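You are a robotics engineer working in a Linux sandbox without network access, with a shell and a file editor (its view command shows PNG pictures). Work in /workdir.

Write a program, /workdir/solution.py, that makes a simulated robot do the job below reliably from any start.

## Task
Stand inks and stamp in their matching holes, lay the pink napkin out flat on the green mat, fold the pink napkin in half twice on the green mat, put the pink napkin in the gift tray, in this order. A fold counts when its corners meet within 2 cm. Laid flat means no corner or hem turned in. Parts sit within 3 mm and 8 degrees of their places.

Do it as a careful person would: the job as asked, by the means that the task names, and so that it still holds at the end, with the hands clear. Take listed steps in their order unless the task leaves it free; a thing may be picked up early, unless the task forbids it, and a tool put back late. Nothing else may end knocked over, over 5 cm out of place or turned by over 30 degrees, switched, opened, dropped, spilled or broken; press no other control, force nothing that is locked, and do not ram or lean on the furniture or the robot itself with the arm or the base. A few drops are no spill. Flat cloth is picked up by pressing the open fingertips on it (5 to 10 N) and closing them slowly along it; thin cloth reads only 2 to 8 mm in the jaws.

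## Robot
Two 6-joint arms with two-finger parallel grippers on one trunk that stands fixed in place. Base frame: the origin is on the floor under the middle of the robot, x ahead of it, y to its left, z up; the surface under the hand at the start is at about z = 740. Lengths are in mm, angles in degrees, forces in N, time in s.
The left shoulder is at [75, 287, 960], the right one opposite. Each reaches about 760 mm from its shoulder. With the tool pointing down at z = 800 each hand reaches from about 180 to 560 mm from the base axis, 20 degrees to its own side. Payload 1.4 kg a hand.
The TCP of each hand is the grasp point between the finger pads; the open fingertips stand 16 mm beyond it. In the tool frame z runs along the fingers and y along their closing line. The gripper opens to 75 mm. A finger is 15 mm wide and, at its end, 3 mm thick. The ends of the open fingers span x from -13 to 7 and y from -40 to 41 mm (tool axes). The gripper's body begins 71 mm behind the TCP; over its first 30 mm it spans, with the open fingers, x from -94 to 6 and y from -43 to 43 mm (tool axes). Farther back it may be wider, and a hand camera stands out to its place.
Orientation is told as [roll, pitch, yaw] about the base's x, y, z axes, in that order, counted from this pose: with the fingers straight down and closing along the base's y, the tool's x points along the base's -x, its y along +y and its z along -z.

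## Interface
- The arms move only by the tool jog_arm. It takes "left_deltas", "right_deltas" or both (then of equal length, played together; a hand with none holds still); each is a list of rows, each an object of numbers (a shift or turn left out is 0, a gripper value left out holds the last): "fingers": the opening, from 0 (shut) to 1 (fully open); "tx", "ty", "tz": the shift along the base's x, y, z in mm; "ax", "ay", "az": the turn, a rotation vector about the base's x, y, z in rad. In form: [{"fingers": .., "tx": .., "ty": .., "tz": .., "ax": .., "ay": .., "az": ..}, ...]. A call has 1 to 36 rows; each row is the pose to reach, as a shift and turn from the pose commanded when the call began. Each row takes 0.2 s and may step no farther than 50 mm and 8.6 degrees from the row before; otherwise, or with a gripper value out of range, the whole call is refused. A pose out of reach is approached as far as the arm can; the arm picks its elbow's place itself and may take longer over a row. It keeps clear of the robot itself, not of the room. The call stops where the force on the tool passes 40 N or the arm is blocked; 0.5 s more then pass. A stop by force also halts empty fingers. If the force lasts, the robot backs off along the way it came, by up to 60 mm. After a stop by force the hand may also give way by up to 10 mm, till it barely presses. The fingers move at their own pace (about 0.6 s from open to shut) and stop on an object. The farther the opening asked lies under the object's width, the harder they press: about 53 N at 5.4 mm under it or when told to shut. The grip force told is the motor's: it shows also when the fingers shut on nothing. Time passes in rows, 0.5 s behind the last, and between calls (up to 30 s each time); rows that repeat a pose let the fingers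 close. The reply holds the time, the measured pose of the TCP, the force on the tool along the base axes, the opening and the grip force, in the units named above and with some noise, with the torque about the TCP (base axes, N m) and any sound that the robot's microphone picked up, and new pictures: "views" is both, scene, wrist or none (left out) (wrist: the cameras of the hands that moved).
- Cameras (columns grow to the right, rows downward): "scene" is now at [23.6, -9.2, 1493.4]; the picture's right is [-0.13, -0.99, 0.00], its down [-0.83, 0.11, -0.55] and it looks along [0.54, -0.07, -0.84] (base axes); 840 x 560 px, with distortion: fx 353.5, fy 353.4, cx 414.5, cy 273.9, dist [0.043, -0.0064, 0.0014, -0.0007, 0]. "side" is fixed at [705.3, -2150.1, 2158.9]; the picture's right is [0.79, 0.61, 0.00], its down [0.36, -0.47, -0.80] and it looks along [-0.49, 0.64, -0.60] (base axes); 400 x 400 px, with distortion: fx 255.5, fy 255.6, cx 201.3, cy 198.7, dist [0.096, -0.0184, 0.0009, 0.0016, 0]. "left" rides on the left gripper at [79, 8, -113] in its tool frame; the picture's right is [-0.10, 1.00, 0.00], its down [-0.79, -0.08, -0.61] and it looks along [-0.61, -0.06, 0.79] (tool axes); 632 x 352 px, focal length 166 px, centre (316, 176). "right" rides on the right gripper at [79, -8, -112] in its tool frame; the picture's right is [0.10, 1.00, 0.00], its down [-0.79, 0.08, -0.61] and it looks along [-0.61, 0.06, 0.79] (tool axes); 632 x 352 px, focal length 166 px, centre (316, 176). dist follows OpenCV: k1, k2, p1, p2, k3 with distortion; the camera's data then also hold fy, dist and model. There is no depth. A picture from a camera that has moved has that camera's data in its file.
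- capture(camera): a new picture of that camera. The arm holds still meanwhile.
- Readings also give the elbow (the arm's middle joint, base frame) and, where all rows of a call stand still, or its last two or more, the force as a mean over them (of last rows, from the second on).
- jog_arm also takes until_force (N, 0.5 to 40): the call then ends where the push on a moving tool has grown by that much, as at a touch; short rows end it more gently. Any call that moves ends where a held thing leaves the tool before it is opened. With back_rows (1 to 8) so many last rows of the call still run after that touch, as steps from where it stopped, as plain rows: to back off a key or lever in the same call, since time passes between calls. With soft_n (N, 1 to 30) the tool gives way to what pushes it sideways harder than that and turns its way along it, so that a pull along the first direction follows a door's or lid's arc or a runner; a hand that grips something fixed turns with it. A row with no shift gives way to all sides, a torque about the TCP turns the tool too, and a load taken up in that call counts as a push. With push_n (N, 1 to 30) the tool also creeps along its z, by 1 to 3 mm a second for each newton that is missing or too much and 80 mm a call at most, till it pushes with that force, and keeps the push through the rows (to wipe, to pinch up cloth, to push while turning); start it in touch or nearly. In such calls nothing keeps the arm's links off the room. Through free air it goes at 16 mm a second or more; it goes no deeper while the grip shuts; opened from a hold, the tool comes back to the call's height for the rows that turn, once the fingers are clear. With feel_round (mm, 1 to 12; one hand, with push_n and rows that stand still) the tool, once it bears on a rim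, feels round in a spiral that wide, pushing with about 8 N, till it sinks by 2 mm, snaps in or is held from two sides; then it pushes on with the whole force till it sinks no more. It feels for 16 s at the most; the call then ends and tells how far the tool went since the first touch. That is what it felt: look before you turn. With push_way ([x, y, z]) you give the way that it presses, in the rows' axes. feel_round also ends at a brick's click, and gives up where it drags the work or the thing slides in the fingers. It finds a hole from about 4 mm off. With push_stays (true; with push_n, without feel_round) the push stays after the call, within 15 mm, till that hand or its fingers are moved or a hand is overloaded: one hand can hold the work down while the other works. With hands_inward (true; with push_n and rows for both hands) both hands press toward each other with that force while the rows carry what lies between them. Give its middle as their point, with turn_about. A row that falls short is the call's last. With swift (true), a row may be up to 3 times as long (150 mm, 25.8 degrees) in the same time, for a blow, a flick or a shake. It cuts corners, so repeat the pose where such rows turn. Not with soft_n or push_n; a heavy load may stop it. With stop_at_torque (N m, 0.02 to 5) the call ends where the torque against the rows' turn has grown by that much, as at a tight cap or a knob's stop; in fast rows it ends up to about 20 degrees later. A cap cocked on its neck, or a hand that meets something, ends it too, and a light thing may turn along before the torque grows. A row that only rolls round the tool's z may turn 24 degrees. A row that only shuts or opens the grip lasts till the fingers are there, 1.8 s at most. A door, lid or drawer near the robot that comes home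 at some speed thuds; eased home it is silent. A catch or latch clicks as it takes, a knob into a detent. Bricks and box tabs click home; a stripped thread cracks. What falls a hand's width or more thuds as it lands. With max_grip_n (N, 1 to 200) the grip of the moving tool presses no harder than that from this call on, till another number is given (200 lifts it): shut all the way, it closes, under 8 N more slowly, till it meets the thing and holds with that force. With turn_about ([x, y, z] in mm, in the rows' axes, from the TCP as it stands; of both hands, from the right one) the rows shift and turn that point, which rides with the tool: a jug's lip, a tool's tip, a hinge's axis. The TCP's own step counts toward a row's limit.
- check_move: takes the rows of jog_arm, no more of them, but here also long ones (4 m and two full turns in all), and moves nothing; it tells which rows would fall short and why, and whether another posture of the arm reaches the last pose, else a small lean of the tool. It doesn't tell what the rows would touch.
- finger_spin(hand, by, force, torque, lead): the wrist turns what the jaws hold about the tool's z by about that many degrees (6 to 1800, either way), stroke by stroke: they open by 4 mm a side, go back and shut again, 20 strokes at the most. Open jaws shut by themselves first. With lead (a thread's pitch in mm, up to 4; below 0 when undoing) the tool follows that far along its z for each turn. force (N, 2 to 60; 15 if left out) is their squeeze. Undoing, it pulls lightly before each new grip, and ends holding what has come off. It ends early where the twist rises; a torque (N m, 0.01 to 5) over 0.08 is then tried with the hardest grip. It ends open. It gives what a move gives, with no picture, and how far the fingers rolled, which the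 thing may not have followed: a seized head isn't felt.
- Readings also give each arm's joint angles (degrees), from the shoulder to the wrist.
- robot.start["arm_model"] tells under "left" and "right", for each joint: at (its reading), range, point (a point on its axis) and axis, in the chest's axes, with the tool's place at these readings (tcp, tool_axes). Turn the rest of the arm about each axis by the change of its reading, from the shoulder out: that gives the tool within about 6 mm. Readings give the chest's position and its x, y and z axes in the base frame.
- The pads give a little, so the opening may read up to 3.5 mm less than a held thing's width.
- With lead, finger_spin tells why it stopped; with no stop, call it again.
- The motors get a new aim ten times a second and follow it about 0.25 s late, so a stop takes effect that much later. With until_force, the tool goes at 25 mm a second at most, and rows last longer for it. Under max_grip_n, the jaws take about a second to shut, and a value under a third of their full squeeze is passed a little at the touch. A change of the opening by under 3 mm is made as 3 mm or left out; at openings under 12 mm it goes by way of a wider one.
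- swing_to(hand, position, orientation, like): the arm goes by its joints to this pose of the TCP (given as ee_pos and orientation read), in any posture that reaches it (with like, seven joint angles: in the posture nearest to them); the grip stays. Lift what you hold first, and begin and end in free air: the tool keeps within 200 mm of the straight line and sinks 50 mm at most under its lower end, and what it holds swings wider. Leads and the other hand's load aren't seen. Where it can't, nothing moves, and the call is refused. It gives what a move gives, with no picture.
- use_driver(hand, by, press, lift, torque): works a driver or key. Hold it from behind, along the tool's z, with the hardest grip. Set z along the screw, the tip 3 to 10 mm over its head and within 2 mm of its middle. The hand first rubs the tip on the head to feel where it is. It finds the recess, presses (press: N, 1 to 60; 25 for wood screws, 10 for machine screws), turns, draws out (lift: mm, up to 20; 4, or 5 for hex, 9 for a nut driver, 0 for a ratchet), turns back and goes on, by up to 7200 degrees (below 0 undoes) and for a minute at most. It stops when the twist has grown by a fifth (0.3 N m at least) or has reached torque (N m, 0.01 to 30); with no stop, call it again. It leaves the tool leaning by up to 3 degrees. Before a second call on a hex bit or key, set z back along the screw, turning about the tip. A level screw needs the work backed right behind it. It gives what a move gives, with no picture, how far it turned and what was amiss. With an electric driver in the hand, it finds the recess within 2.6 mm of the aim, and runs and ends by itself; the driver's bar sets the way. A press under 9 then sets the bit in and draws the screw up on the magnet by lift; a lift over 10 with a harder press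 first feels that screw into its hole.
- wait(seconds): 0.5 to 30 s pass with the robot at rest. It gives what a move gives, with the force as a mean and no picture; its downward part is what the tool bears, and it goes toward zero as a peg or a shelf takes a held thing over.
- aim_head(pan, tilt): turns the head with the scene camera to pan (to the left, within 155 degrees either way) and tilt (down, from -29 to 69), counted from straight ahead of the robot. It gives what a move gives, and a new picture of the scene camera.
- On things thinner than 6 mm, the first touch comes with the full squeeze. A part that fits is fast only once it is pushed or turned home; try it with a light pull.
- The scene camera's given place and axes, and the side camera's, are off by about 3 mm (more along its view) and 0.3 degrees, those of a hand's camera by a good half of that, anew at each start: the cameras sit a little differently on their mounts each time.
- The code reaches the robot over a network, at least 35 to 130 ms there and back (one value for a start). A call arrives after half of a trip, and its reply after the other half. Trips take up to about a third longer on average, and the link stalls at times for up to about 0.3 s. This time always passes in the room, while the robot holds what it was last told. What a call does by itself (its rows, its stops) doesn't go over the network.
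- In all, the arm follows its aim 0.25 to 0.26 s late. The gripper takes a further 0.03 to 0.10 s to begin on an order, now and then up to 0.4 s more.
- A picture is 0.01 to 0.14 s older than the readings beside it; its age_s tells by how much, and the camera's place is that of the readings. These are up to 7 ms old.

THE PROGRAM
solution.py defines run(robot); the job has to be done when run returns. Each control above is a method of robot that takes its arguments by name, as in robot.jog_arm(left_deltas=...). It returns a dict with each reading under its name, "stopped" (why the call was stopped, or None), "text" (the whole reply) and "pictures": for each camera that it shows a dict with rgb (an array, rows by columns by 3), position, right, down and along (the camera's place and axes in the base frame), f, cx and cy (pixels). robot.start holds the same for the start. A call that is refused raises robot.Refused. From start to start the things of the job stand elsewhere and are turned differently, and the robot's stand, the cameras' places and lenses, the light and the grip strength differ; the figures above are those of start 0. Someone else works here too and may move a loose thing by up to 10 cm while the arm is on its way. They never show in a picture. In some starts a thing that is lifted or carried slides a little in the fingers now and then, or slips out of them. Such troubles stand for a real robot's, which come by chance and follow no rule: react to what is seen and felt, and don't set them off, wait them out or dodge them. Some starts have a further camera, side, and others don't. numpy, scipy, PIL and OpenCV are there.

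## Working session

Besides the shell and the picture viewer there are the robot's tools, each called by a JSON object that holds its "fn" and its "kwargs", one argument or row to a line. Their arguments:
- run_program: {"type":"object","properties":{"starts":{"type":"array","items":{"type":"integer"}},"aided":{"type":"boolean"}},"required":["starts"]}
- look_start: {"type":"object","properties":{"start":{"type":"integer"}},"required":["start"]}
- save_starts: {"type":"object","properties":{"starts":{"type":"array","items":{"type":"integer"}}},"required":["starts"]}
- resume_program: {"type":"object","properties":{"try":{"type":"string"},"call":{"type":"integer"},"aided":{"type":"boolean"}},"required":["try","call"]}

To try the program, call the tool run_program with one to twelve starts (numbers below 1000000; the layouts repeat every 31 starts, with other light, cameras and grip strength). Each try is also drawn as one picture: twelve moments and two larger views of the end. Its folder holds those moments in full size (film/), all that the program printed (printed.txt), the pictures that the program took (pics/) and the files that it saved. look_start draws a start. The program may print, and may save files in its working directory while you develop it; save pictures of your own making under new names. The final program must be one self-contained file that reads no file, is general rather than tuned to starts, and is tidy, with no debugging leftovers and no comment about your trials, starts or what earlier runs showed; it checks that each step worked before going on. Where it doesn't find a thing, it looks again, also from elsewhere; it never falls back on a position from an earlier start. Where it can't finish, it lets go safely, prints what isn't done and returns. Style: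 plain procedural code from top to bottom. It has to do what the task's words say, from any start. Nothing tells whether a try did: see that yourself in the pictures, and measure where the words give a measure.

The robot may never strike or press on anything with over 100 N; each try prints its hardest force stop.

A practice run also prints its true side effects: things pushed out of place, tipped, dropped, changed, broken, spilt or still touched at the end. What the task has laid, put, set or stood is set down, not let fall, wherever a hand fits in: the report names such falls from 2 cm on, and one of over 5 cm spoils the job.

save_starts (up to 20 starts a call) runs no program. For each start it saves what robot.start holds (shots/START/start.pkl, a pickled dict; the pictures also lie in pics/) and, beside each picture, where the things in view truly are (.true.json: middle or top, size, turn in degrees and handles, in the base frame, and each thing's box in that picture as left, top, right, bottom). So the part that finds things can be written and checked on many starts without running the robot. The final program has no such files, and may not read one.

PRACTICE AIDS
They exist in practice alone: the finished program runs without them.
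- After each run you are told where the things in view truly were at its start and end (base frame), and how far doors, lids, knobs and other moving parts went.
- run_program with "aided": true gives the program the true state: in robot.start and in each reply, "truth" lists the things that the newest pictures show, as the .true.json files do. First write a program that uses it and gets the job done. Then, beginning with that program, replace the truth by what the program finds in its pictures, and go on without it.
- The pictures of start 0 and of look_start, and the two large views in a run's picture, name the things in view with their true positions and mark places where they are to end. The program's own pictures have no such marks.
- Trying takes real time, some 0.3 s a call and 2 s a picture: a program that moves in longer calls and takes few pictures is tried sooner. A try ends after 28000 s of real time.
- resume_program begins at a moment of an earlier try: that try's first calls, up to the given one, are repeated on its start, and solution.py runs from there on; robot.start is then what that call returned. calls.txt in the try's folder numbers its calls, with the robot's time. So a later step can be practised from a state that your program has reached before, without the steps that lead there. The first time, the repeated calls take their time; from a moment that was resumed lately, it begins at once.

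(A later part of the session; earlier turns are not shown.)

```bash
cd /workdir; cat dev/p4_cloth.py
```

```text
# ---------------------------------------------------------------- seeing the napkin

NAPKIN = 312.0
CLOTH_Z = 744.0


def resampled(line, spacing=2.0):
    closed = np.vstack([line, line[:1]])
    run = np.r_[0, np.cumsum(np.linalg.norm(np.diff(closed, axis=0), axis=1))]
    return np.stack([np.interp(np.arange(0, run[-1], spacing), run, closed[:, k]) for k in (0, 1)], 1)


def napkin_outline(pic, mat, z=CLOTH_Z):
    """The napkin's outline at a height, anticlockwise with a point every 2 mm, or None."""
    low = mat[:2] + [-300, -640]
    cells = low + 2.0 * np.moveaxis(np.indices((350, 600)), 0, -1)
    pixels = project(pic, np.dstack([cells, np.full(cells.shape[:2], z)]))
    mask = ((sample(likeness(pic, 'pink'), pixels) > 0.5) & in_picture(pic, pixels)).astype(np.uint8)
    mask = cv2.morphologyEx(cv2.morphologyEx(mask, cv2.MORPH_CLOSE, square(3)), cv2.MORPH_OPEN, square(3))
    line = max(cv2.findContours(mask, cv2.RETR_EXTERNAL, cv2.CHAIN_APPROX_NONE)[0], key=cv2.contourArea, default=None)
    if line is None or cv2.contourArea(line) < 1000:
        return None
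    line = low + 2.0 * line[:, 0, ::-1]
    line = resampled(gaussian_filter1d(line, 1.5, axis=0, mode='wrap')[::1 if area(line) > 0 else -1])
    outward = unit(np.roll(line, -2, 0) - np.roll(line, 2, 0))[:, ::-1] * [1, -1]
    offsets = np.arange(-7, 7.1, 1.0)
    scans = line[:, None] + outward[:, None] * offsets[:, None]
    colours = sample(smooth(pic, 0.7) / pic['white'], project(pic, np.dstack([scans, np.full(scans.shape[:2], z)])))
    pinkness = colours @ [1, -2, 1]
    fall = pinkness[:, :-4] - pinkness[:, 4:]
    weights = np.maximum(fall - 0.6 * fall.max(1, keepdims=True), 0) + 1e-9
    shifts = gaussian_filter1d(weights @ offsets[2:-2] / weights.sum(1), 1.5, mode='wrap')
    return resampled(line + outward * shifts[:, None])


def area(line):
    return cv2.contourArea(np.float32(line), True)


def depth_in(line, points):
    """How far points lie inside an outline."""
    line = np.float32(line[::2])
    return np.array([cv2.pointPolygonTest(line, (float(x), float(y)), True) for x, y in points[:, :2]])


def corner_at(line, index):
    """The corner near a point of the outline: its tip, its angle, its two edges' ways and how far they run straight."""
    line = np.roll(line, -index, 0)
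    ways, middles, runs = [], [], []
    for edge in (line, line[::-1]):
        middle = edge[4:22].mean(0)
        way = np.linalg.svd(edge[4:22] - middle)[2][0]
        way *= np.sign(way @ (middle - line[0]))
        run = 22
        while run < min(170, len(edge) // 2):
            chord = unit(edge[run] - edge[4])
            if np.abs((edge[4:run] - edge[4]) @ [chord[1], -chord[0]]).max() > 4:
                break
            run += 1
        ways, middles, runs = ways + [way], middles + [middle], runs + [2.0 * run]
    angle = (heading(ways[1]) - heading(ways[0])) % 360
    tip = line[0]
    if 50 < angle < 130:
        tip = middles[0] + ways[0] * np.linalg.solve(np.c_[ways[0], -ways[1]], middles[1] - middles[0])[0]
    return {'tip': tip, 'angle': angle, 'ways': ways, 'runs': runs, 'blunt': np.linalg.norm(line - tip, axis=1).min(),
            'index': index}


def corners_of(line):
    """All corners that stick out of the outline."""
    ahead, behind = unit(np.roll(line, -12, 0) - line), unit(line - np.roll(line, 12, 0))
    turn = np.degrees(np.arctan2(behind[:, 0] * ahead[:, 1] - behind[:, 1] * ahead[:, 0], (ahead * behind).sum(1)))
    peaks = np.flatnonzero((turn == maximum_filter1d(turn, 21, mode='wrap')) & (turn > min(35, turn.max() - 1)))
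    return [corner_at(line, index) for index in peaks]


def doubt(corner):
    """How unlike a flat corner of the napkin a corner of its outline is."""
    return abs(corner['angle'] - 90) + 3 * max(corner['blunt'] - 3, 0) + sum(max(90 - run, 0) for run in corner['runs']) / 4


def four_corners(line):
    """Where the four straight sides that fit an outline meet, anticlockwise from the far right."""
    box = cv2.boxPoints(cv2.minAreaRect(np.float32(line))).astype(float)
    box = box[np.argsort([(heading(corner - box.mean(0)) + 90) % 360 for corner in box])]
    sides = []
    for start, end in zip(box, np.roll(box, -1, 0)):
        along, inward = to_frame(np.r_[start, np.radians(heading(end - start))], line).T
        size, breadth = np.linalg.norm(end - start), inward.max()
        near = line[(np.abs(along - size / 2) < 0.38 * size) & (inward < breadth / 4)]
        sides.append(cv2.fitLine(np.float32(near if len(near) > 5 else [start, end]), cv2.DIST_HUBER, 2, 0.01, 0.01).reshape(2, 2))
    return np.array([b + v * np.linalg.solve(np.c_[u, -v], b - a)[1] for (u, a), (v, b) in zip(np.roll(sides, 1, 0), sides)])


def frame_of(corners):
    ahead = unit(corners[0] + corners[1] - corners[2] - corners[3])
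    left = unit(corners[1] + corners[2] - corners[0] - corners[3])
    return np.r_[corners.mean(0), np.radians(heading(ahead + [left[1], -left[0]]))]


def roughness(line):
    """By how many mm the worst corner, hem or side of an outline falls short of the flat napkin's."""
    corners = four_corners(line)
    dent = depth_in(resampled(corners), line).max()
    blunt = np.linalg.norm(line[:, None] - corners, axis=2).min(0).max()
    notch = depth_in(resampled(cv2.convexHull(np.float32(line))[:, 0]), line).max()
    short = NAPKIN - np.linalg.norm(corners - np.roll(corners, 1, 0), axis=1).min()
    return max(dent, 0.7 * blunt, notch, 0.7 * short, NAPKIN - area(line) / NAPKIN)


def look_at_napkin(S, sides=tuple(SIDES), z=CLOTH_Z):
    """Takes these hands out of the way and gives the napkin's outline."""
    withdraw(S, sides)
    pic = head_picture(S)
    line = napkin_outline(pic, S['mat'], z)
    keep(S, dict(pic, line=line), S.get('tag', ''))  #DEV
    naplog(S.get('tag', ''))  #DEV
    if line is None:
        raise Trouble('the napkin is not in view')
    return line


# ---------------------------------------------------------------- handling the napkin

def stance(S, side, xy, yaw, opening):
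    """The cost and the lean with which a hand that faces yaw can press its fingertips on the table at a point."""
    points, best = hand_points(opening), (np.inf, None)
    for lean in sorted(range(-15, 55, 3), key=lambda lean: abs(lean - 4)):
        cost = abs(lean - 4) / 3
        if cost < best[0]:
            low, high = (tips_at(at(xy, MAT_Z + z), tool(yaw, lean)) for z in (-14, 60))
            spare = min(margin(S, side, *low), margin(S, side, *high))
            if spare > 3:
                gap = min(room(S, side, low, points), room(S, side, high, points))
                best = min(best, (cost + 0.6 * max(12 - spare, 0) + max(8 - gap, 0) + 20 * max(-gap, 0), lean),
                           key=lambda entry: entry[0])
    return best


def bite_near(S, side, line, target, opening=34.0, inset=13.0):
    """The best (cost, point, yaw, lean) for pinching near a target with both fingertips on the napkin."""
    bearing = heading(target - arm_base(side))
    spots = target + grid(np.arange(-56, 57, 4), np.arange(-56, 57, 4))
    spots = spots[depth_in(line, spots) > inset]
    best = (np.inf, None, None, None)
    for turn in sorted(range(-90, 91, 15), key=abs):
        half = toward(bearing + turn + 90) * opening / 2
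        good = spots[np.minimum(depth_in(line, spots + half), depth_in(line, spots - half)) > inset]
        if len(good):
            spot = good[np.linalg.norm(good - target, axis=1).argmin()]
            cost = np.linalg.norm(spot - target) / 2 + abs(turn) / 10
            if cost < best[0]:
                effort, lean = stance(S, side, spot, bearing + turn, opening)
                best = min(best, (cost + effort, spot, bearing + turn, lean), key=lambda entry: entry[0])
    return best


def pressing(S, side, pose, force):
    """The pose to aim at so that the fingertips press straight down with a force where this pose puts them."""
    q = joints_for(S, side, *pose)
    heights = [p[2] + TIP * R[2, 2] for p, R in (forward(side, q + change) for change in 1e-3 * np.eye(7, 6))]
    return true_pose(side, S['model'][side], q - force * (np.array(heights[:6]) - heights[6]) / STIFFNESS)


def over(bites, height):
    """The poses that have the fingertips at a height over the mat at each (point, yaw, lean[, roll])."""
    return {side: tips_at(at(xy, MAT_Z + height), tool(*angles)) for side, (xy, *angles) in bites.items()}


def come_down(S, bites, opening, height=10.0):
    """Brings the open fingertips to just above the cloth.  False if they did not get there."""
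    for side, pose in over(bites, 70).items():
        if np.linalg.norm(pose[0] - S['aim'][side][0]) > 70 and not travel(S, side, pose, fingers={side: opening}):
            return False
    if not (move(S, over(bites, 35), hold=1, fingers=dict.fromkeys(bites, opening)) and move(S, over(bites, height), step=15, hold=1)):
        return False
    settle(S, bites, 2, 3)
    return True


def press(S, bites, force):
    return move(S, {side: [pose, pressing(S, side, pose, force)] for side, pose in over(bites, 0).items()}, step=10, hold=2)


def pinch(S, bites, opening=34.0, force=6.0, lift=28.0):
    """Presses the open fingertips on the cloth at each (point, yaw, lean), shuts them and lifts a little."""
    if not come_down(S, bites, opening):
        return False
    for _ in range(3):
        while not press(S, bites, force) and force > 12:
            force *= 0.85
        pressed = [np.r_[tips(S, side) - bites[side][0], S['reply'][side + '_force'][2]] for side in bites]  #DEV
        steps = {side: np.maximum(width(S, side) - opening / 7 * np.arange(1, 8), 0) for side in bites}
        if grip(S, {side: np.where(step < 4, 0, step) for side, step in steps.items()}, rows=7):
            break
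    misses = [tips(S, side) - bites[side][0] for side in bites]  #DEV
    move(S, {side: [pose, over(bites, lift)[side]] for side, pose in over(bites, 4).items()}, step=12, hold=1)
    say('pinch', [(side, np.r_[tuple(b)]) for side, b in bites.items()], pressed, misses, [width(S, side) for side in bites])  #DEV
    return all(holds_cloth(S, side) for side in bites)


def holds_cloth(S, side):
    return 0.9 < width(S, side) < 22


def tips(S, side):
    p, R = hand(S, side)
    return (p + TIP * R[:, 2])[:2]


def aloft(S, side, xy, z, yaw=None, lean=2, roll=0):
    """The pose with the fingertips at a point, or as near to it as the arm reaches."""
    xy = np.array(xy[:2], float)
    while not (found := reaching(S, side, at(xy, z), yaw, lean, 6, roll)):
        xy -= 5 * unit(xy - arm_base(side) - 450 * unit(xy - arm_base(side)))
    return tips_at(at(xy, z), tool(*found, roll))


def frames_round(S, turns):
    return grid(np.arange(230, 720, 5), S['mat'][1] + np.arange(-420, 150, 5), np.radians(turns))


def in_frames(frames, points):
    """The same points laid out in each of many frames."""
    c, s = np.cos(frames[:, 2:]), np.sin(frames[:, 2:])
    u, v = np.array(points, float).T
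    return np.dstack([frames[:, :1] + c * u - s * v, frames[:, 1:2] + s * u + c * v])


def oblong(back, front, half):
    return np.array([(back, -half), (front, -half), (front, half), (back, half)], float)


def best_frame(S, frames, footprint, reaches, on_mat=0.0, extra=0.0):
    """Of these frames, the one where a footprint is clear of the tray and these (side, point, limit) are in reach."""
    covered = in_frames(frames, resampled(np.array(footprint, float), 25))
    gaps = off_tray(S, covered)
    cost = extra + 2 * np.maximum(S['mat'][:2] + [-205, -420] - covered, 0).max((1, 2))
    cost += on_mat * np.maximum(np.abs(to_frame(S['mat'], in_frames(frames, footprint))) - MAT_SIZE / 2 + 25, 0).max(1).sum(1)
    cost += 0.3 * np.maximum(25 - gaps.min(1), 0) ** 2 + 40 * (gaps < 1).sum(1)
    for side, point, limit in reaches:
        point = in_frames(frames, [point])[:, 0]
        far = np.linalg.norm(point - arm_base(side), axis=1)
        cost += np.maximum(far - limit, 0) ** 2 / 100 + np.maximum(260 - far, 0) + np.maximum(265 - point[:, 0], 0)
    return frames[cost.argmin()]


def lay(S, frame, length, holds, slack=0.0, drag=90.0):
    """Lifts the held napkin clear and lays it down so that it trails from the frame's origin along its x.

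    holds gives each hand's (y in the frame, yaw, roll).  Two hands part by up to slack more, till the napkin is taut.
    """
    def point(side, ahead):
        return from_frame(frame, [ahead, holds[side][0] + np.sign(holds[side][0]) * wider], 0)[:2]

    def stage(ahead, z):
        return {side: aloft(S, side, point(side, ahead), z, yaw, 2, roll) for side, (_, yaw, roll) in holds.items()}

    top, run, wider = MAT_Z + length + 12, length + drag, 0.0
    while run > length and not all(point(side, run)[0] > max(250, S['mat'][0] - 200)
                                   and reaching(S, side, at(point(side, run), top), yaw, 2, 6, roll)
                                   for side, (_, yaw, roll) in holds.items()):
        run -= 5
    start, rise = stage(run, top), {}
    for side, (_, _, roll) in holds.items():
        (p, R), (far, turned) = S['aim'][side], start[side]
        spot, R_half = between((p + TIP * R[:, 2], R), (far + TIP * turned[:, 2], turned), 0.4)
        half_way = aloft(S, side, spot, MAT_Z + max(0.65 * length, 150), heading(R_half[:, 0]) + 180, 2, roll)
        rise[side] = [(p + UP * 50, R), half_way, start[side]][0 if p[2] < top else 2:]
    if not move(S, rise, step=32, hold=3):
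        return False
    settle(S, holds, 4, 1)
    for _ in range(int(slack / 7)):
        wider += 7
        move(S, stage(run, top), hold=1)
        settle(S, holds, 4, 1)
        lack = (np.linalg.norm(point('left', run) - point('right', run)) - np.linalg.norm(tips(S, 'left') - tips(S, 'right'))) / 2
        if lack > 7:
            wider -= lack
            break
    naplog('up run %d wider %d' % (run, wider))  #DEV
    late = 0.6 * (run - length)
    stages = [stage(late + (run - late) * share, MAT_Z + 24 + (top - MAT_Z - 24) * share) for share in (0.8, 0.6, 0.4, 0.2, 0)]
    stages.append(stage(0, MAT_Z + 16))
    return (move(S, {side: [poses[side] for poses in stages] for side in holds}, step=26, hold=1)
            and all(holds_cloth(S, side) for side in holds))


def release(S, sides=tuple(SIDES), opening=40.0, height=6.0):
    """Lets go of the napkin on the table.  What still hangs from a hand is first brought down over the mat."""
    def heights(z):
        return {side: (at(S['aim'][side][0], z - TIP * S['aim'][side][1][2, 2]), S['aim'][side][1]) for side in sides}

    empty = [side for side in sides if width(S, side) > 22]
    withdraw(S, empty)
    sides = [side for side in sides if side not in empty]
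    if any(hand(S, side)[0][2] > MAT_Z + 75 for side in sides):
        spots = {side: S['mat'][:2] + [-30, -80 + 100 * SIDES[side] * (len(sides) - 1)] for side in sides}
        move(S, {side: [aloft(S, side, spot, z) for z in (max(S['aim'][side][0][2], 900), 800)] for side, spot in spots.items()}, step=28)
    if sides:
        move(S, heights(MAT_Z + height), step=14, hold=1)
        grip(S, dict.fromkeys(sides, opening))
        move(S, heights(MAT_Z + 70), step=22)


# ---------------------------------------------------------------- laying the napkin out flat

def trail_from_corner(S, line):
    """Lays the napkin along its diagonal from a corner in the right hand.  Gives the outline, or None."""
    options = [(doubt(corner) / 2, corner['tip']) for corner in corners_of(line)]
    for count in range(2):
        bites = [(cost + 15 * S['dice'].random(), bite_near(S, 'right', line, target))
                 for cost, target in sorted(options, key=lambda option: option[0])[:5]]
        cost, (effort, *bite) = min(bites, key=lambda entry: entry[0] + entry[1][0])
        if effort == np.inf:
            return None
        frame = best_frame(S, frames_round(S, np.arange(40, 101, 10)), [(0, 0), (260, -130), (430, 0), (260, 150)],
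                           [('right', (0, 0), 350), ('right', (490, 0), 590), ('left', (270, -60), 500)])
        if not (pinch(S, {'right': bite}) and lay(S, frame, 400, {'right': (0, None, 0)})):
            return None
        S['tag'] = 'kite'  #DEV
        line = look_at_napkin(S, ['left'])
        far = np.linalg.norm(line - tips(S, 'right'), axis=1)
        say('kite', frame, far.max())  #DEV
        if far.max() > 330 or count:
            return line
        release(S)
        options = [(0, line[far.argmax()])]


def open_out(S, line):
    """Keeps one corner in the right hand while the left hand works its way to the next, laying the napkin from both."""
    line, dropped = trail_from_corner(S, line), None
    for _ in range(3):
        if line is None or not holds_cloth(S, 'right'):
            return
        held, options = tips(S, 'right'), []
        axis = np.r_[held, np.radians(heading(line[np.linalg.norm(line - held, axis=1).argmax()] - held))]
        for corner in corners_of(line):
            ahead, aside = to_frame(axis, line[corner['index']])
            if ahead > 100 and abs(aside) > 25 and (dropped is None or np.linalg.norm(corner['tip'] - dropped) > 110):
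                effort, *bite = bite_near(S, 'left', line, corner['tip'])
                cost = effort + abs(np.hypot(ahead, aside) - 285) / 2 + doubt(corner) / 4 - min(abs(aside), 100) / 4
                options.append((cost, bite))
                say('shoulder', line[corner['index']], round(ahead), round(aside), round(corner['angle']), round(min(effort, 999)), round(min(cost, 999)))  #DEV
        cost, bite = min(options, key=lambda option: option[0], default=(np.inf, None))
        if cost == np.inf:
            return
        if pinch(S, {'left': bite}):
            frame = best_frame(S, frames_round(S, [180]), [(0, -160), (300, -210), (320, 150), (0, 160)],
                               [('left', (0, -140), 600), ('right', (0, 140), 600), ('left', (370, -140), 520)])
            half = np.linalg.norm(tips(S, 'left') - tips(S, 'right')) / 2
            say('lay', frame, half)  #DEV
            if not lay(S, frame, 290, {side: (sign * (10 - min(half, 140)), 0, 0) for side, sign in SIDES.items()}, 70):
                return
            dropped = tips(S, 'left')
        release(S, ['left'])
        S['tag'] = 'chord'  #DEV
        line = look_at_napkin(S, ['left'])
        if area(line) > 0.75 * NAPKIN ** 2 or best_edge(line)[0] < 45:
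            return


def best_edge(line):
    """The (doubt, left corner, right corner) of the near or far edge of the napkin that lies most open."""
    best = (np.inf, None, None)
    for first, second in itertools.permutations(corners_of(line), 2):
        chord = second['tip'] - first['tip']
        stretch = np.roll(line, -first['index'], 0)[:(second['index'] - first['index']) % len(line)]
        bulge = np.abs((stretch - first['tip']) @ unit([chord[1], -chord[0]])).max()
        cost = doubt(first) + doubt(second) + abs(np.linalg.norm(chord) - NAPKIN) + 2 * max(bulge - 5, 0)
        if abs(chord[1]) > 0.7 * np.linalg.norm(chord) and cost < best[0]:
            best = (cost, second['tip'], first['tip']) if chord[1] > 0 else (cost, first['tip'], second['tip'])
    return best


def flat_place(S, way):
    """The frame for the flat napkin, toward the mat's far (1) or near (-1) edge."""
    frames = grid([S['mat'][0] + 24 * way], S['mat'][1] + np.arange(-130, 60, 4), np.radians([-6, -3, 0, 3, 6]))
    return best_frame(S, frames, oblong(-157, 157, 157), [(side, (0, 135 * sign), 450) for side, sign in SIDES.items()],
                      4.0, 200 * np.abs(frames[:, 2]))


def spread(S, line, left, right):
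    """Takes the napkin by two neighbouring corners and lays it out on the mat."""
    opening, inset = 36.0, 14.0
    along = unit(left - right)
    ahead = np.array([along[1], -along[0]])
    way = np.sign((line.mean(0) - left) @ ahead)
    bites = {}
    for side, corner in (('left', left), ('right', right)):
        spot = corner + (way * inset - 2) * ahead - SIDES[side] * (opening / 2 + inset + 1) * along
        for _ in range(15):
            if depth_in(line, spot + 2 * ahead + np.outer([-1, 1], along) * opening / 2).min() > inset - 2:
                break
            spot = spot + 2 * (way * ahead - SIDES[side] * along)
        effort, lean = stance(S, side, spot, heading(ahead), opening)
        if effort > 60:
            return False
        bites[side] = spot, heading(ahead), lean
    half = np.linalg.norm(bites['left'][0] - bites['right'][0]) / 2
    place = flat_place(S, -way)
    start = from_frame(place, [way * (inset - NAPKIN / 2), 0], 0)
    frame = np.r_[np.clip(start[0], 270, 660), start[1], place[2] + np.radians(90 - 90 * way)]
    yaw = np.degrees(place[2])
    say('spread', way, frame, half)  #DEV
    if not (pinch(S, bites, opening) and lay(S, frame, NAPKIN - inset, {side: (sign * way * half, yaw, 0) for side, sign in SIDES.items()})):
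        return True

    def poses(out, z, force=0):
        spots = {side: from_frame(frame, [0, sign * way * (half + out)], 0) for side, sign in SIDES.items()}
        return {side: pressing(S, side, aloft(S, side, spot, MAT_Z + z, yaw), force) for side, spot in spots.items()}

    move(S, poses(-4, 0, 2), step=8, hold=1)
    move(S, poses(20, 0, 2), step=4.4, fingers=dict.fromkeys(SIDES, np.linspace(0, opening + 4, 7)[1:]), hold=2)
    move(S, poses(20, 60), step=20)
    return True


def pull_smooth(S, line):
    """Presses on the two leading corners and slides the napkin along the mat, which draws it smooth."""
    corners = four_corners(line)
    now = frame_of(corners)
    way = 1 if now[0] < S['mat'][0] else -1
    goal = flat_place(S, way)
    bites, ends = {}, {}
    for side, sign in SIDES.items():
        spot = to_frame(now, corners[{(1, -1): 0, (1, 1): 1, (-1, 1): 2, (-1, -1): 3}[way, sign]]) - [way * 30, sign * 38]
        start, end = from_frame(now, spot, 0)[:2], from_frame(goal, spot + [0, sign * 8], 0)[:2]
        options = []
        for yaw in -sign * np.array([0, 25, 50, 75]):
            (cost, lean), (later, leaned) = stance(S, side, start, yaw, 24), stance(S, side, end, yaw, 24)
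            options.append((cost + later + abs(yaw) / 10, yaw, lean, leaned))
        cost, yaw, lean, leaned = min(options, key=lambda option: option[0])
        if cost > 100:
            return False
        bites[side], ends[side] = (start, yaw, lean), (end, yaw, leaned)
    say('pull', way, now, goal, bites)  #DEV
    if come_down(S, bites, 24) and press(S, bites, 4):
        move(S, {side: pressing(S, side, pose, 4) for side, pose in over(ends, 0).items()}, step=8, hold=2)
        say('pulled', [np.r_[tips(S, side) - ends[side][0], S['reply'][side + '_force'][2]] for side in SIDES])  #DEV
        lifted = {side: hand(S, side) for side in SIDES}
        move(S, {side: [(p + UP * 3, R), (p + UP * 50, R)] for side, (p, R) in lifted.items()}, step=18)
    return True


def middle_bites(S, line):
    """Bites for both hands, facing each other, at the ends of the flat napkin's middle line; None if out of reach."""
    corners = four_corners(line)
    ends = {'left': (corners[1] + corners[2]) / 2, 'right': (corners[0] + corners[3]) / 2}
    bites = {}
    for side, sign in SIDES.items():
        inward = sign * unit(ends['right'] - ends['left'])
        spot = ends[side] + 20 * inward
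        effort, lean = stance(S, side, spot, heading(inward), 34)
        if effort > 30:
            return None
        bites[side] = spot, heading(inward), lean
    return bites


def lay_flat(S):
    """Works on the napkin till it lies flat on the mat, ready for folding.  Gives its outline."""
    pulls = spreads = 0
    for count in range(45):
        line = look_at_napkin(S)
        opened = area(line) > 0.8 * NAPKIN ** 2
        rough = roughness(line) if opened else np.inf
        edge = best_edge(line)
        say('RESULT', S.get('tag'), flat_errors(S), 'edge', round(min(edge[0], 999)), 'area %.3f rough %.1f' % (area(line) / 312 ** 2, rough))  #DEV
        if rough < 6.5 + count / 15 and off_rim(S['mat'], line).max() < 0 and middle_bites(S, line):
            return line
        if rough < 32 and pulls < 3 and np.linalg.norm(line.mean(0) - flat_place(S, 0)[:2]) < 90 and pull_smooth(S, line):
            pulls += 1
            S['tag'] = 'pull'  #DEV
        elif edge[0] < (200 if opened else 70) and spreads < 5 and spread(S, line, *edge[1:]):
            pulls, spreads = 0, spreads + 1
            S['tag'] = 'spread'  #DEV
        else:
            open_out(S, line)
            pulls, spreads = 3, 0
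            S['tag'] = 'open'  #DEV
        release(S)
    raise Trouble('the napkin does not come to lie flat')
```

```bash
cd /workdir; cat dev/p5_fold.py; cat dev/p7_main.py
```

```text
# ---------------------------------------------------------------- folding the napkin

HANG = NAPKIN / 2 + 18
# The way of the fingertips in laying the hanging napkin down, as (distance still to go, height).
DESCENT = ((240, 168), (135, 122), (45, 26), (0, 14))


def strung(S, frame, ahead, height, holds):
    """Poses of both hands abreast in a frame, with the fingers trailing along its x as far as reach demands.

    holds gives each hand's (y in the frame, yaw in the frame, lean, least trail); with a trail of 0 they may also lead.
    """
    poses = {}
    for side, (aside, turn, lean, trail) in holds.items():
        point, yaw = from_frame(frame, [ahead, aside], MAT_Z + height), np.degrees(frame[2]) + turn
        best = -np.inf
        for roll in np.arange(trail, 65, 4) if trail else sorted(range(-48, 49, 4), key=abs):
            pose = tips_at(point, tool(yaw, lean, -np.sign(turn) * roll))
            if (spare := margin(S, side, *pose)) > best:
                best, poses[side] = spare, pose
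            if spare > 6:
                break
    return poses


def sweep(S, stages, **options):
    """Leads both hands through these poses.  False if they were stopped or lost the napkin."""
    return (move(S, {side: [poses[side] for poses in stages] for side in SIDES}, **options)
            and all(holds_cloth(S, side) for side in SIDES))


def abreast(left, right):
    """The frame that has these points on its y axis, and half their distance."""
    return np.r_[(left + right) / 2, np.radians(heading(left - right) - 90)], np.linalg.norm(left - right) / 2


def laying_frame(S, turn, footprint, wish, holds):
    """The frame near a wished point in which both hands can lay the hanging napkin down on the mat."""
    frames, points = grid(np.arange(320, 461, 20), S['mat'][1] + np.arange(-120, 121, 20), [np.radians(turn)]), hand_points(4)
    strains = [sum(min(strain(S, side, pose, points), 200) for stage in (DESCENT[0], DESCENT[-1])
                   for side, pose in strung(S, frame, *stage, holds).items()) for frame in frames]
    return best_frame(S, frames, footprint, [], 4.0, np.linalg.norm(frames[:, :2] - wish, axis=1) / 5 + strains)


def swing_over(S, start, frame, holds, later):
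    """Lifts the napkin in one frame and carries it to where its descent begins in another, changing to the later holds."""
    ahead, height = DESCENT[0]
    goal = np.r_[from_frame(frame, [ahead, 0], 0)[:2], frame[2]]
    stages = []
    for share in np.linspace(0, 1, 7):
        now = {side: np.add(holds[side], np.subtract(later[side], holds[side]) * [share, share, share, 0]) for side in SIDES}
        stages.append(strung(S, start + (goal - start) * share, 0, height, now))
    return (sweep(S, [strung(S, start, 0, HANG, holds)], step=24)
            and sweep(S, stages + [strung(S, frame, ahead, height, later)], step=26, turn=5, hold=3))


def lay_doubled(S, frame, holds):
    """Lays the hanging napkin down so that it trails from the frame's origin along its x."""
    settle(S, SIDES, 4, 1)
    say('hanging', to_frame(frame, corners(S)).T.round().tolist(), nap()[:, 2] - 742, [width(S, side) for side in SIDES])  #DEV
    path = [np.add(a, np.subtract(b, a) * share) for a, b in zip(DESCENT, DESCENT[1:]) for share in (0, 0.5, 1)]
    S['last'] = frame  #DEV
    return sweep(S, [strung(S, frame, ahead, height, holds) for ahead, height in path], step=28, hold=2)


def fold_once(S, line):
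    """Lifts the flat napkin along its middle line and lays it down doubled, the fold toward the robot."""
    bites = middle_bites(S, line)
    start, half = abreast(bites['left'][0], bites['right'][0])
    holds = {side: (sign * (half + 6), -90 * sign, bites[side][2], 0) for side, sign in SIDES.items()}
    later = {side: hold[:3] + (40,) for side, hold in holds.items()}
    frame = laying_frame(S, 0, oblong(-10, 140, 150), (340, -40), later)
    say('fold once', frame, half, to_frame(start, corners(S)).T.round().tolist(), nap()[:, 2] - 742)  #DEV
    return pinch(S, bites) and swing_over(S, start, frame, holds, later) and lay_doubled(S, frame, later)


def fold_again(S, line):
    """Lifts the doubled napkin along its short middle line, turns it and lays it down in four layers.

    The right hand pinches the open side and rolls aside for the left hand.  Only a firm press takes both layers.
    """
    corners = four_corners(line)
    far, near = (corners[0] + corners[1]) / 2, (corners[2] + corners[3]) / 2
    yaw = heading(far - near)
    spots = {'right': far - 18 * toward(yaw) + 3 * toward(yaw + 90), 'left': near + 16 * toward(yaw) + 3 * toward(yaw + 90)}
    start, half = abreast(spots['left'], spots['right'])
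    start[2] = np.radians(yaw + 90)
    holds, later = {}, {'left': (half + 3, -90, 24, 44), 'right': (-half - 3, -55, -10, 44)}
    frame = laying_frame(S, -20, oblong(-20, 135, 75), (390, -40), later)
    say('fold again', frame, half)  #DEV
    for side, force, roll in (('right', 24, 52), ('left', 8, 0)):
        lean = stance(S, side, spots[side], yaw, 34)[1]
        a = nap()  #DEV
        if lean is None or not pinch(S, {side: (spots[side], yaw, lean)}, 34, force, 16):
            return False
        holds[side] = SIDES[side] * half, -90, lean, roll
        move(S, strung(S, start, 0, 16, {side: holds[side]}), hold=1)
        settle(S, [side], 2, 2)
        say('shift', side, (to_frame(start, nap()) - to_frame(start, a)).T.round().tolist())  #DEV
    holds['left'] = half, -90, max(holds['left'][2], 24), 0
    return swing_over(S, start, frame, holds, later) and lay_doubled(S, frame, later)


def misfit(line, length, breadth):
    """By how many mm an outline differs from an oblong of this size."""
    sides = sorted(cv2.minAreaRect(np.float32(line))[1])
    return max(abs(sides[0] - breadth), abs(sides[1] - length), abs(area(line) - length * breadth) / length)


def fold_twice(S):
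    """Lays the napkin flat and folds it twice, beginning anew if a fold turns out badly.  Gives the packet's outline."""
    for _ in range(8):
        line = lay_flat(S)
        checkpoint(S, 'flat%d' % DEV['calls'])  #DEV
        fold_once(S, line)
        for count in range(4):
            release(S, opening=26, height=14)
            S['tag'] = 'fold%d' % (count + 1)  #DEV
            line = look_at_napkin(S, z=CLOTH_Z + 2)
            judged(S, line)  #DEV
            if count and misfit(line, 158, 156) < 16:
                return line
            if count == 3 or misfit(line, 316, 158) > 14:
                break
            fold_again(S, line)
    raise Trouble('the folds do not come out neatly')


# ---------------------------------------------------------------- the job

def pack_napkin(S, undone):
    """Folds the napkin and puts it in the tray, and carries the tray back to where it stood."""
    for _ in range(3):
        make_room(S)
        line = fold_twice(S)
        checkpoint(S, 'twice%d' % DEV['calls'])  #DEV
        undone[:] = STEPS[3:]
        if put_in_tray(S, line):
            checkpoint(S, 'in')  #DEV
            break
        undone[:] = STEPS[1:]
        take_out(S)
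    else:
        raise Trouble('the napkin does not come to lie neatly in the tray')
    undone[:] = STEPS[4:]
    if not move_tray(S, S['tray home'], 16, loaded=True):
        raise Trouble('the tray cannot be carried back')
    S['tag'] = 'home'  #DEV
    line = look_at_napkin(S, z=CLOTH_Z + 4)
    judged(S, line)  #DEV
    undone[:] = [] if lies_in_tray(S, line) else STEPS[3:4]


STEPS = ['standing the inks and the stamp in their holes', 'laying the napkin flat', 'folding it twice',
         'putting it in the tray', 'leaving the tray in its place']


def run(robot):
    robot = Wrap(robot)  #DEV
    S = begin(robot)
    undone = list(STEPS)
    try:
        get_ready(S)
        checkpoint(S, 'ready')  #DEV
        stand_parts(S)
        checkpoint(S, 'parts')  #DEV
        undone.pop(0)
        pack_napkin(S, undone)
    except (Trouble, robot.Refused) as trouble:
        print('Trouble:', trouble)
        release(S, [side for side in SIDES if 'mat' in S and holds_cloth(S, side)])
    except Exception: print(traceback.format_exc())  #DEV
    withdraw(S)
    print('Not done: ' + '; '.join(undone) if undone else 'Done.')
    print(' \n' * 1100)  #DEV
```

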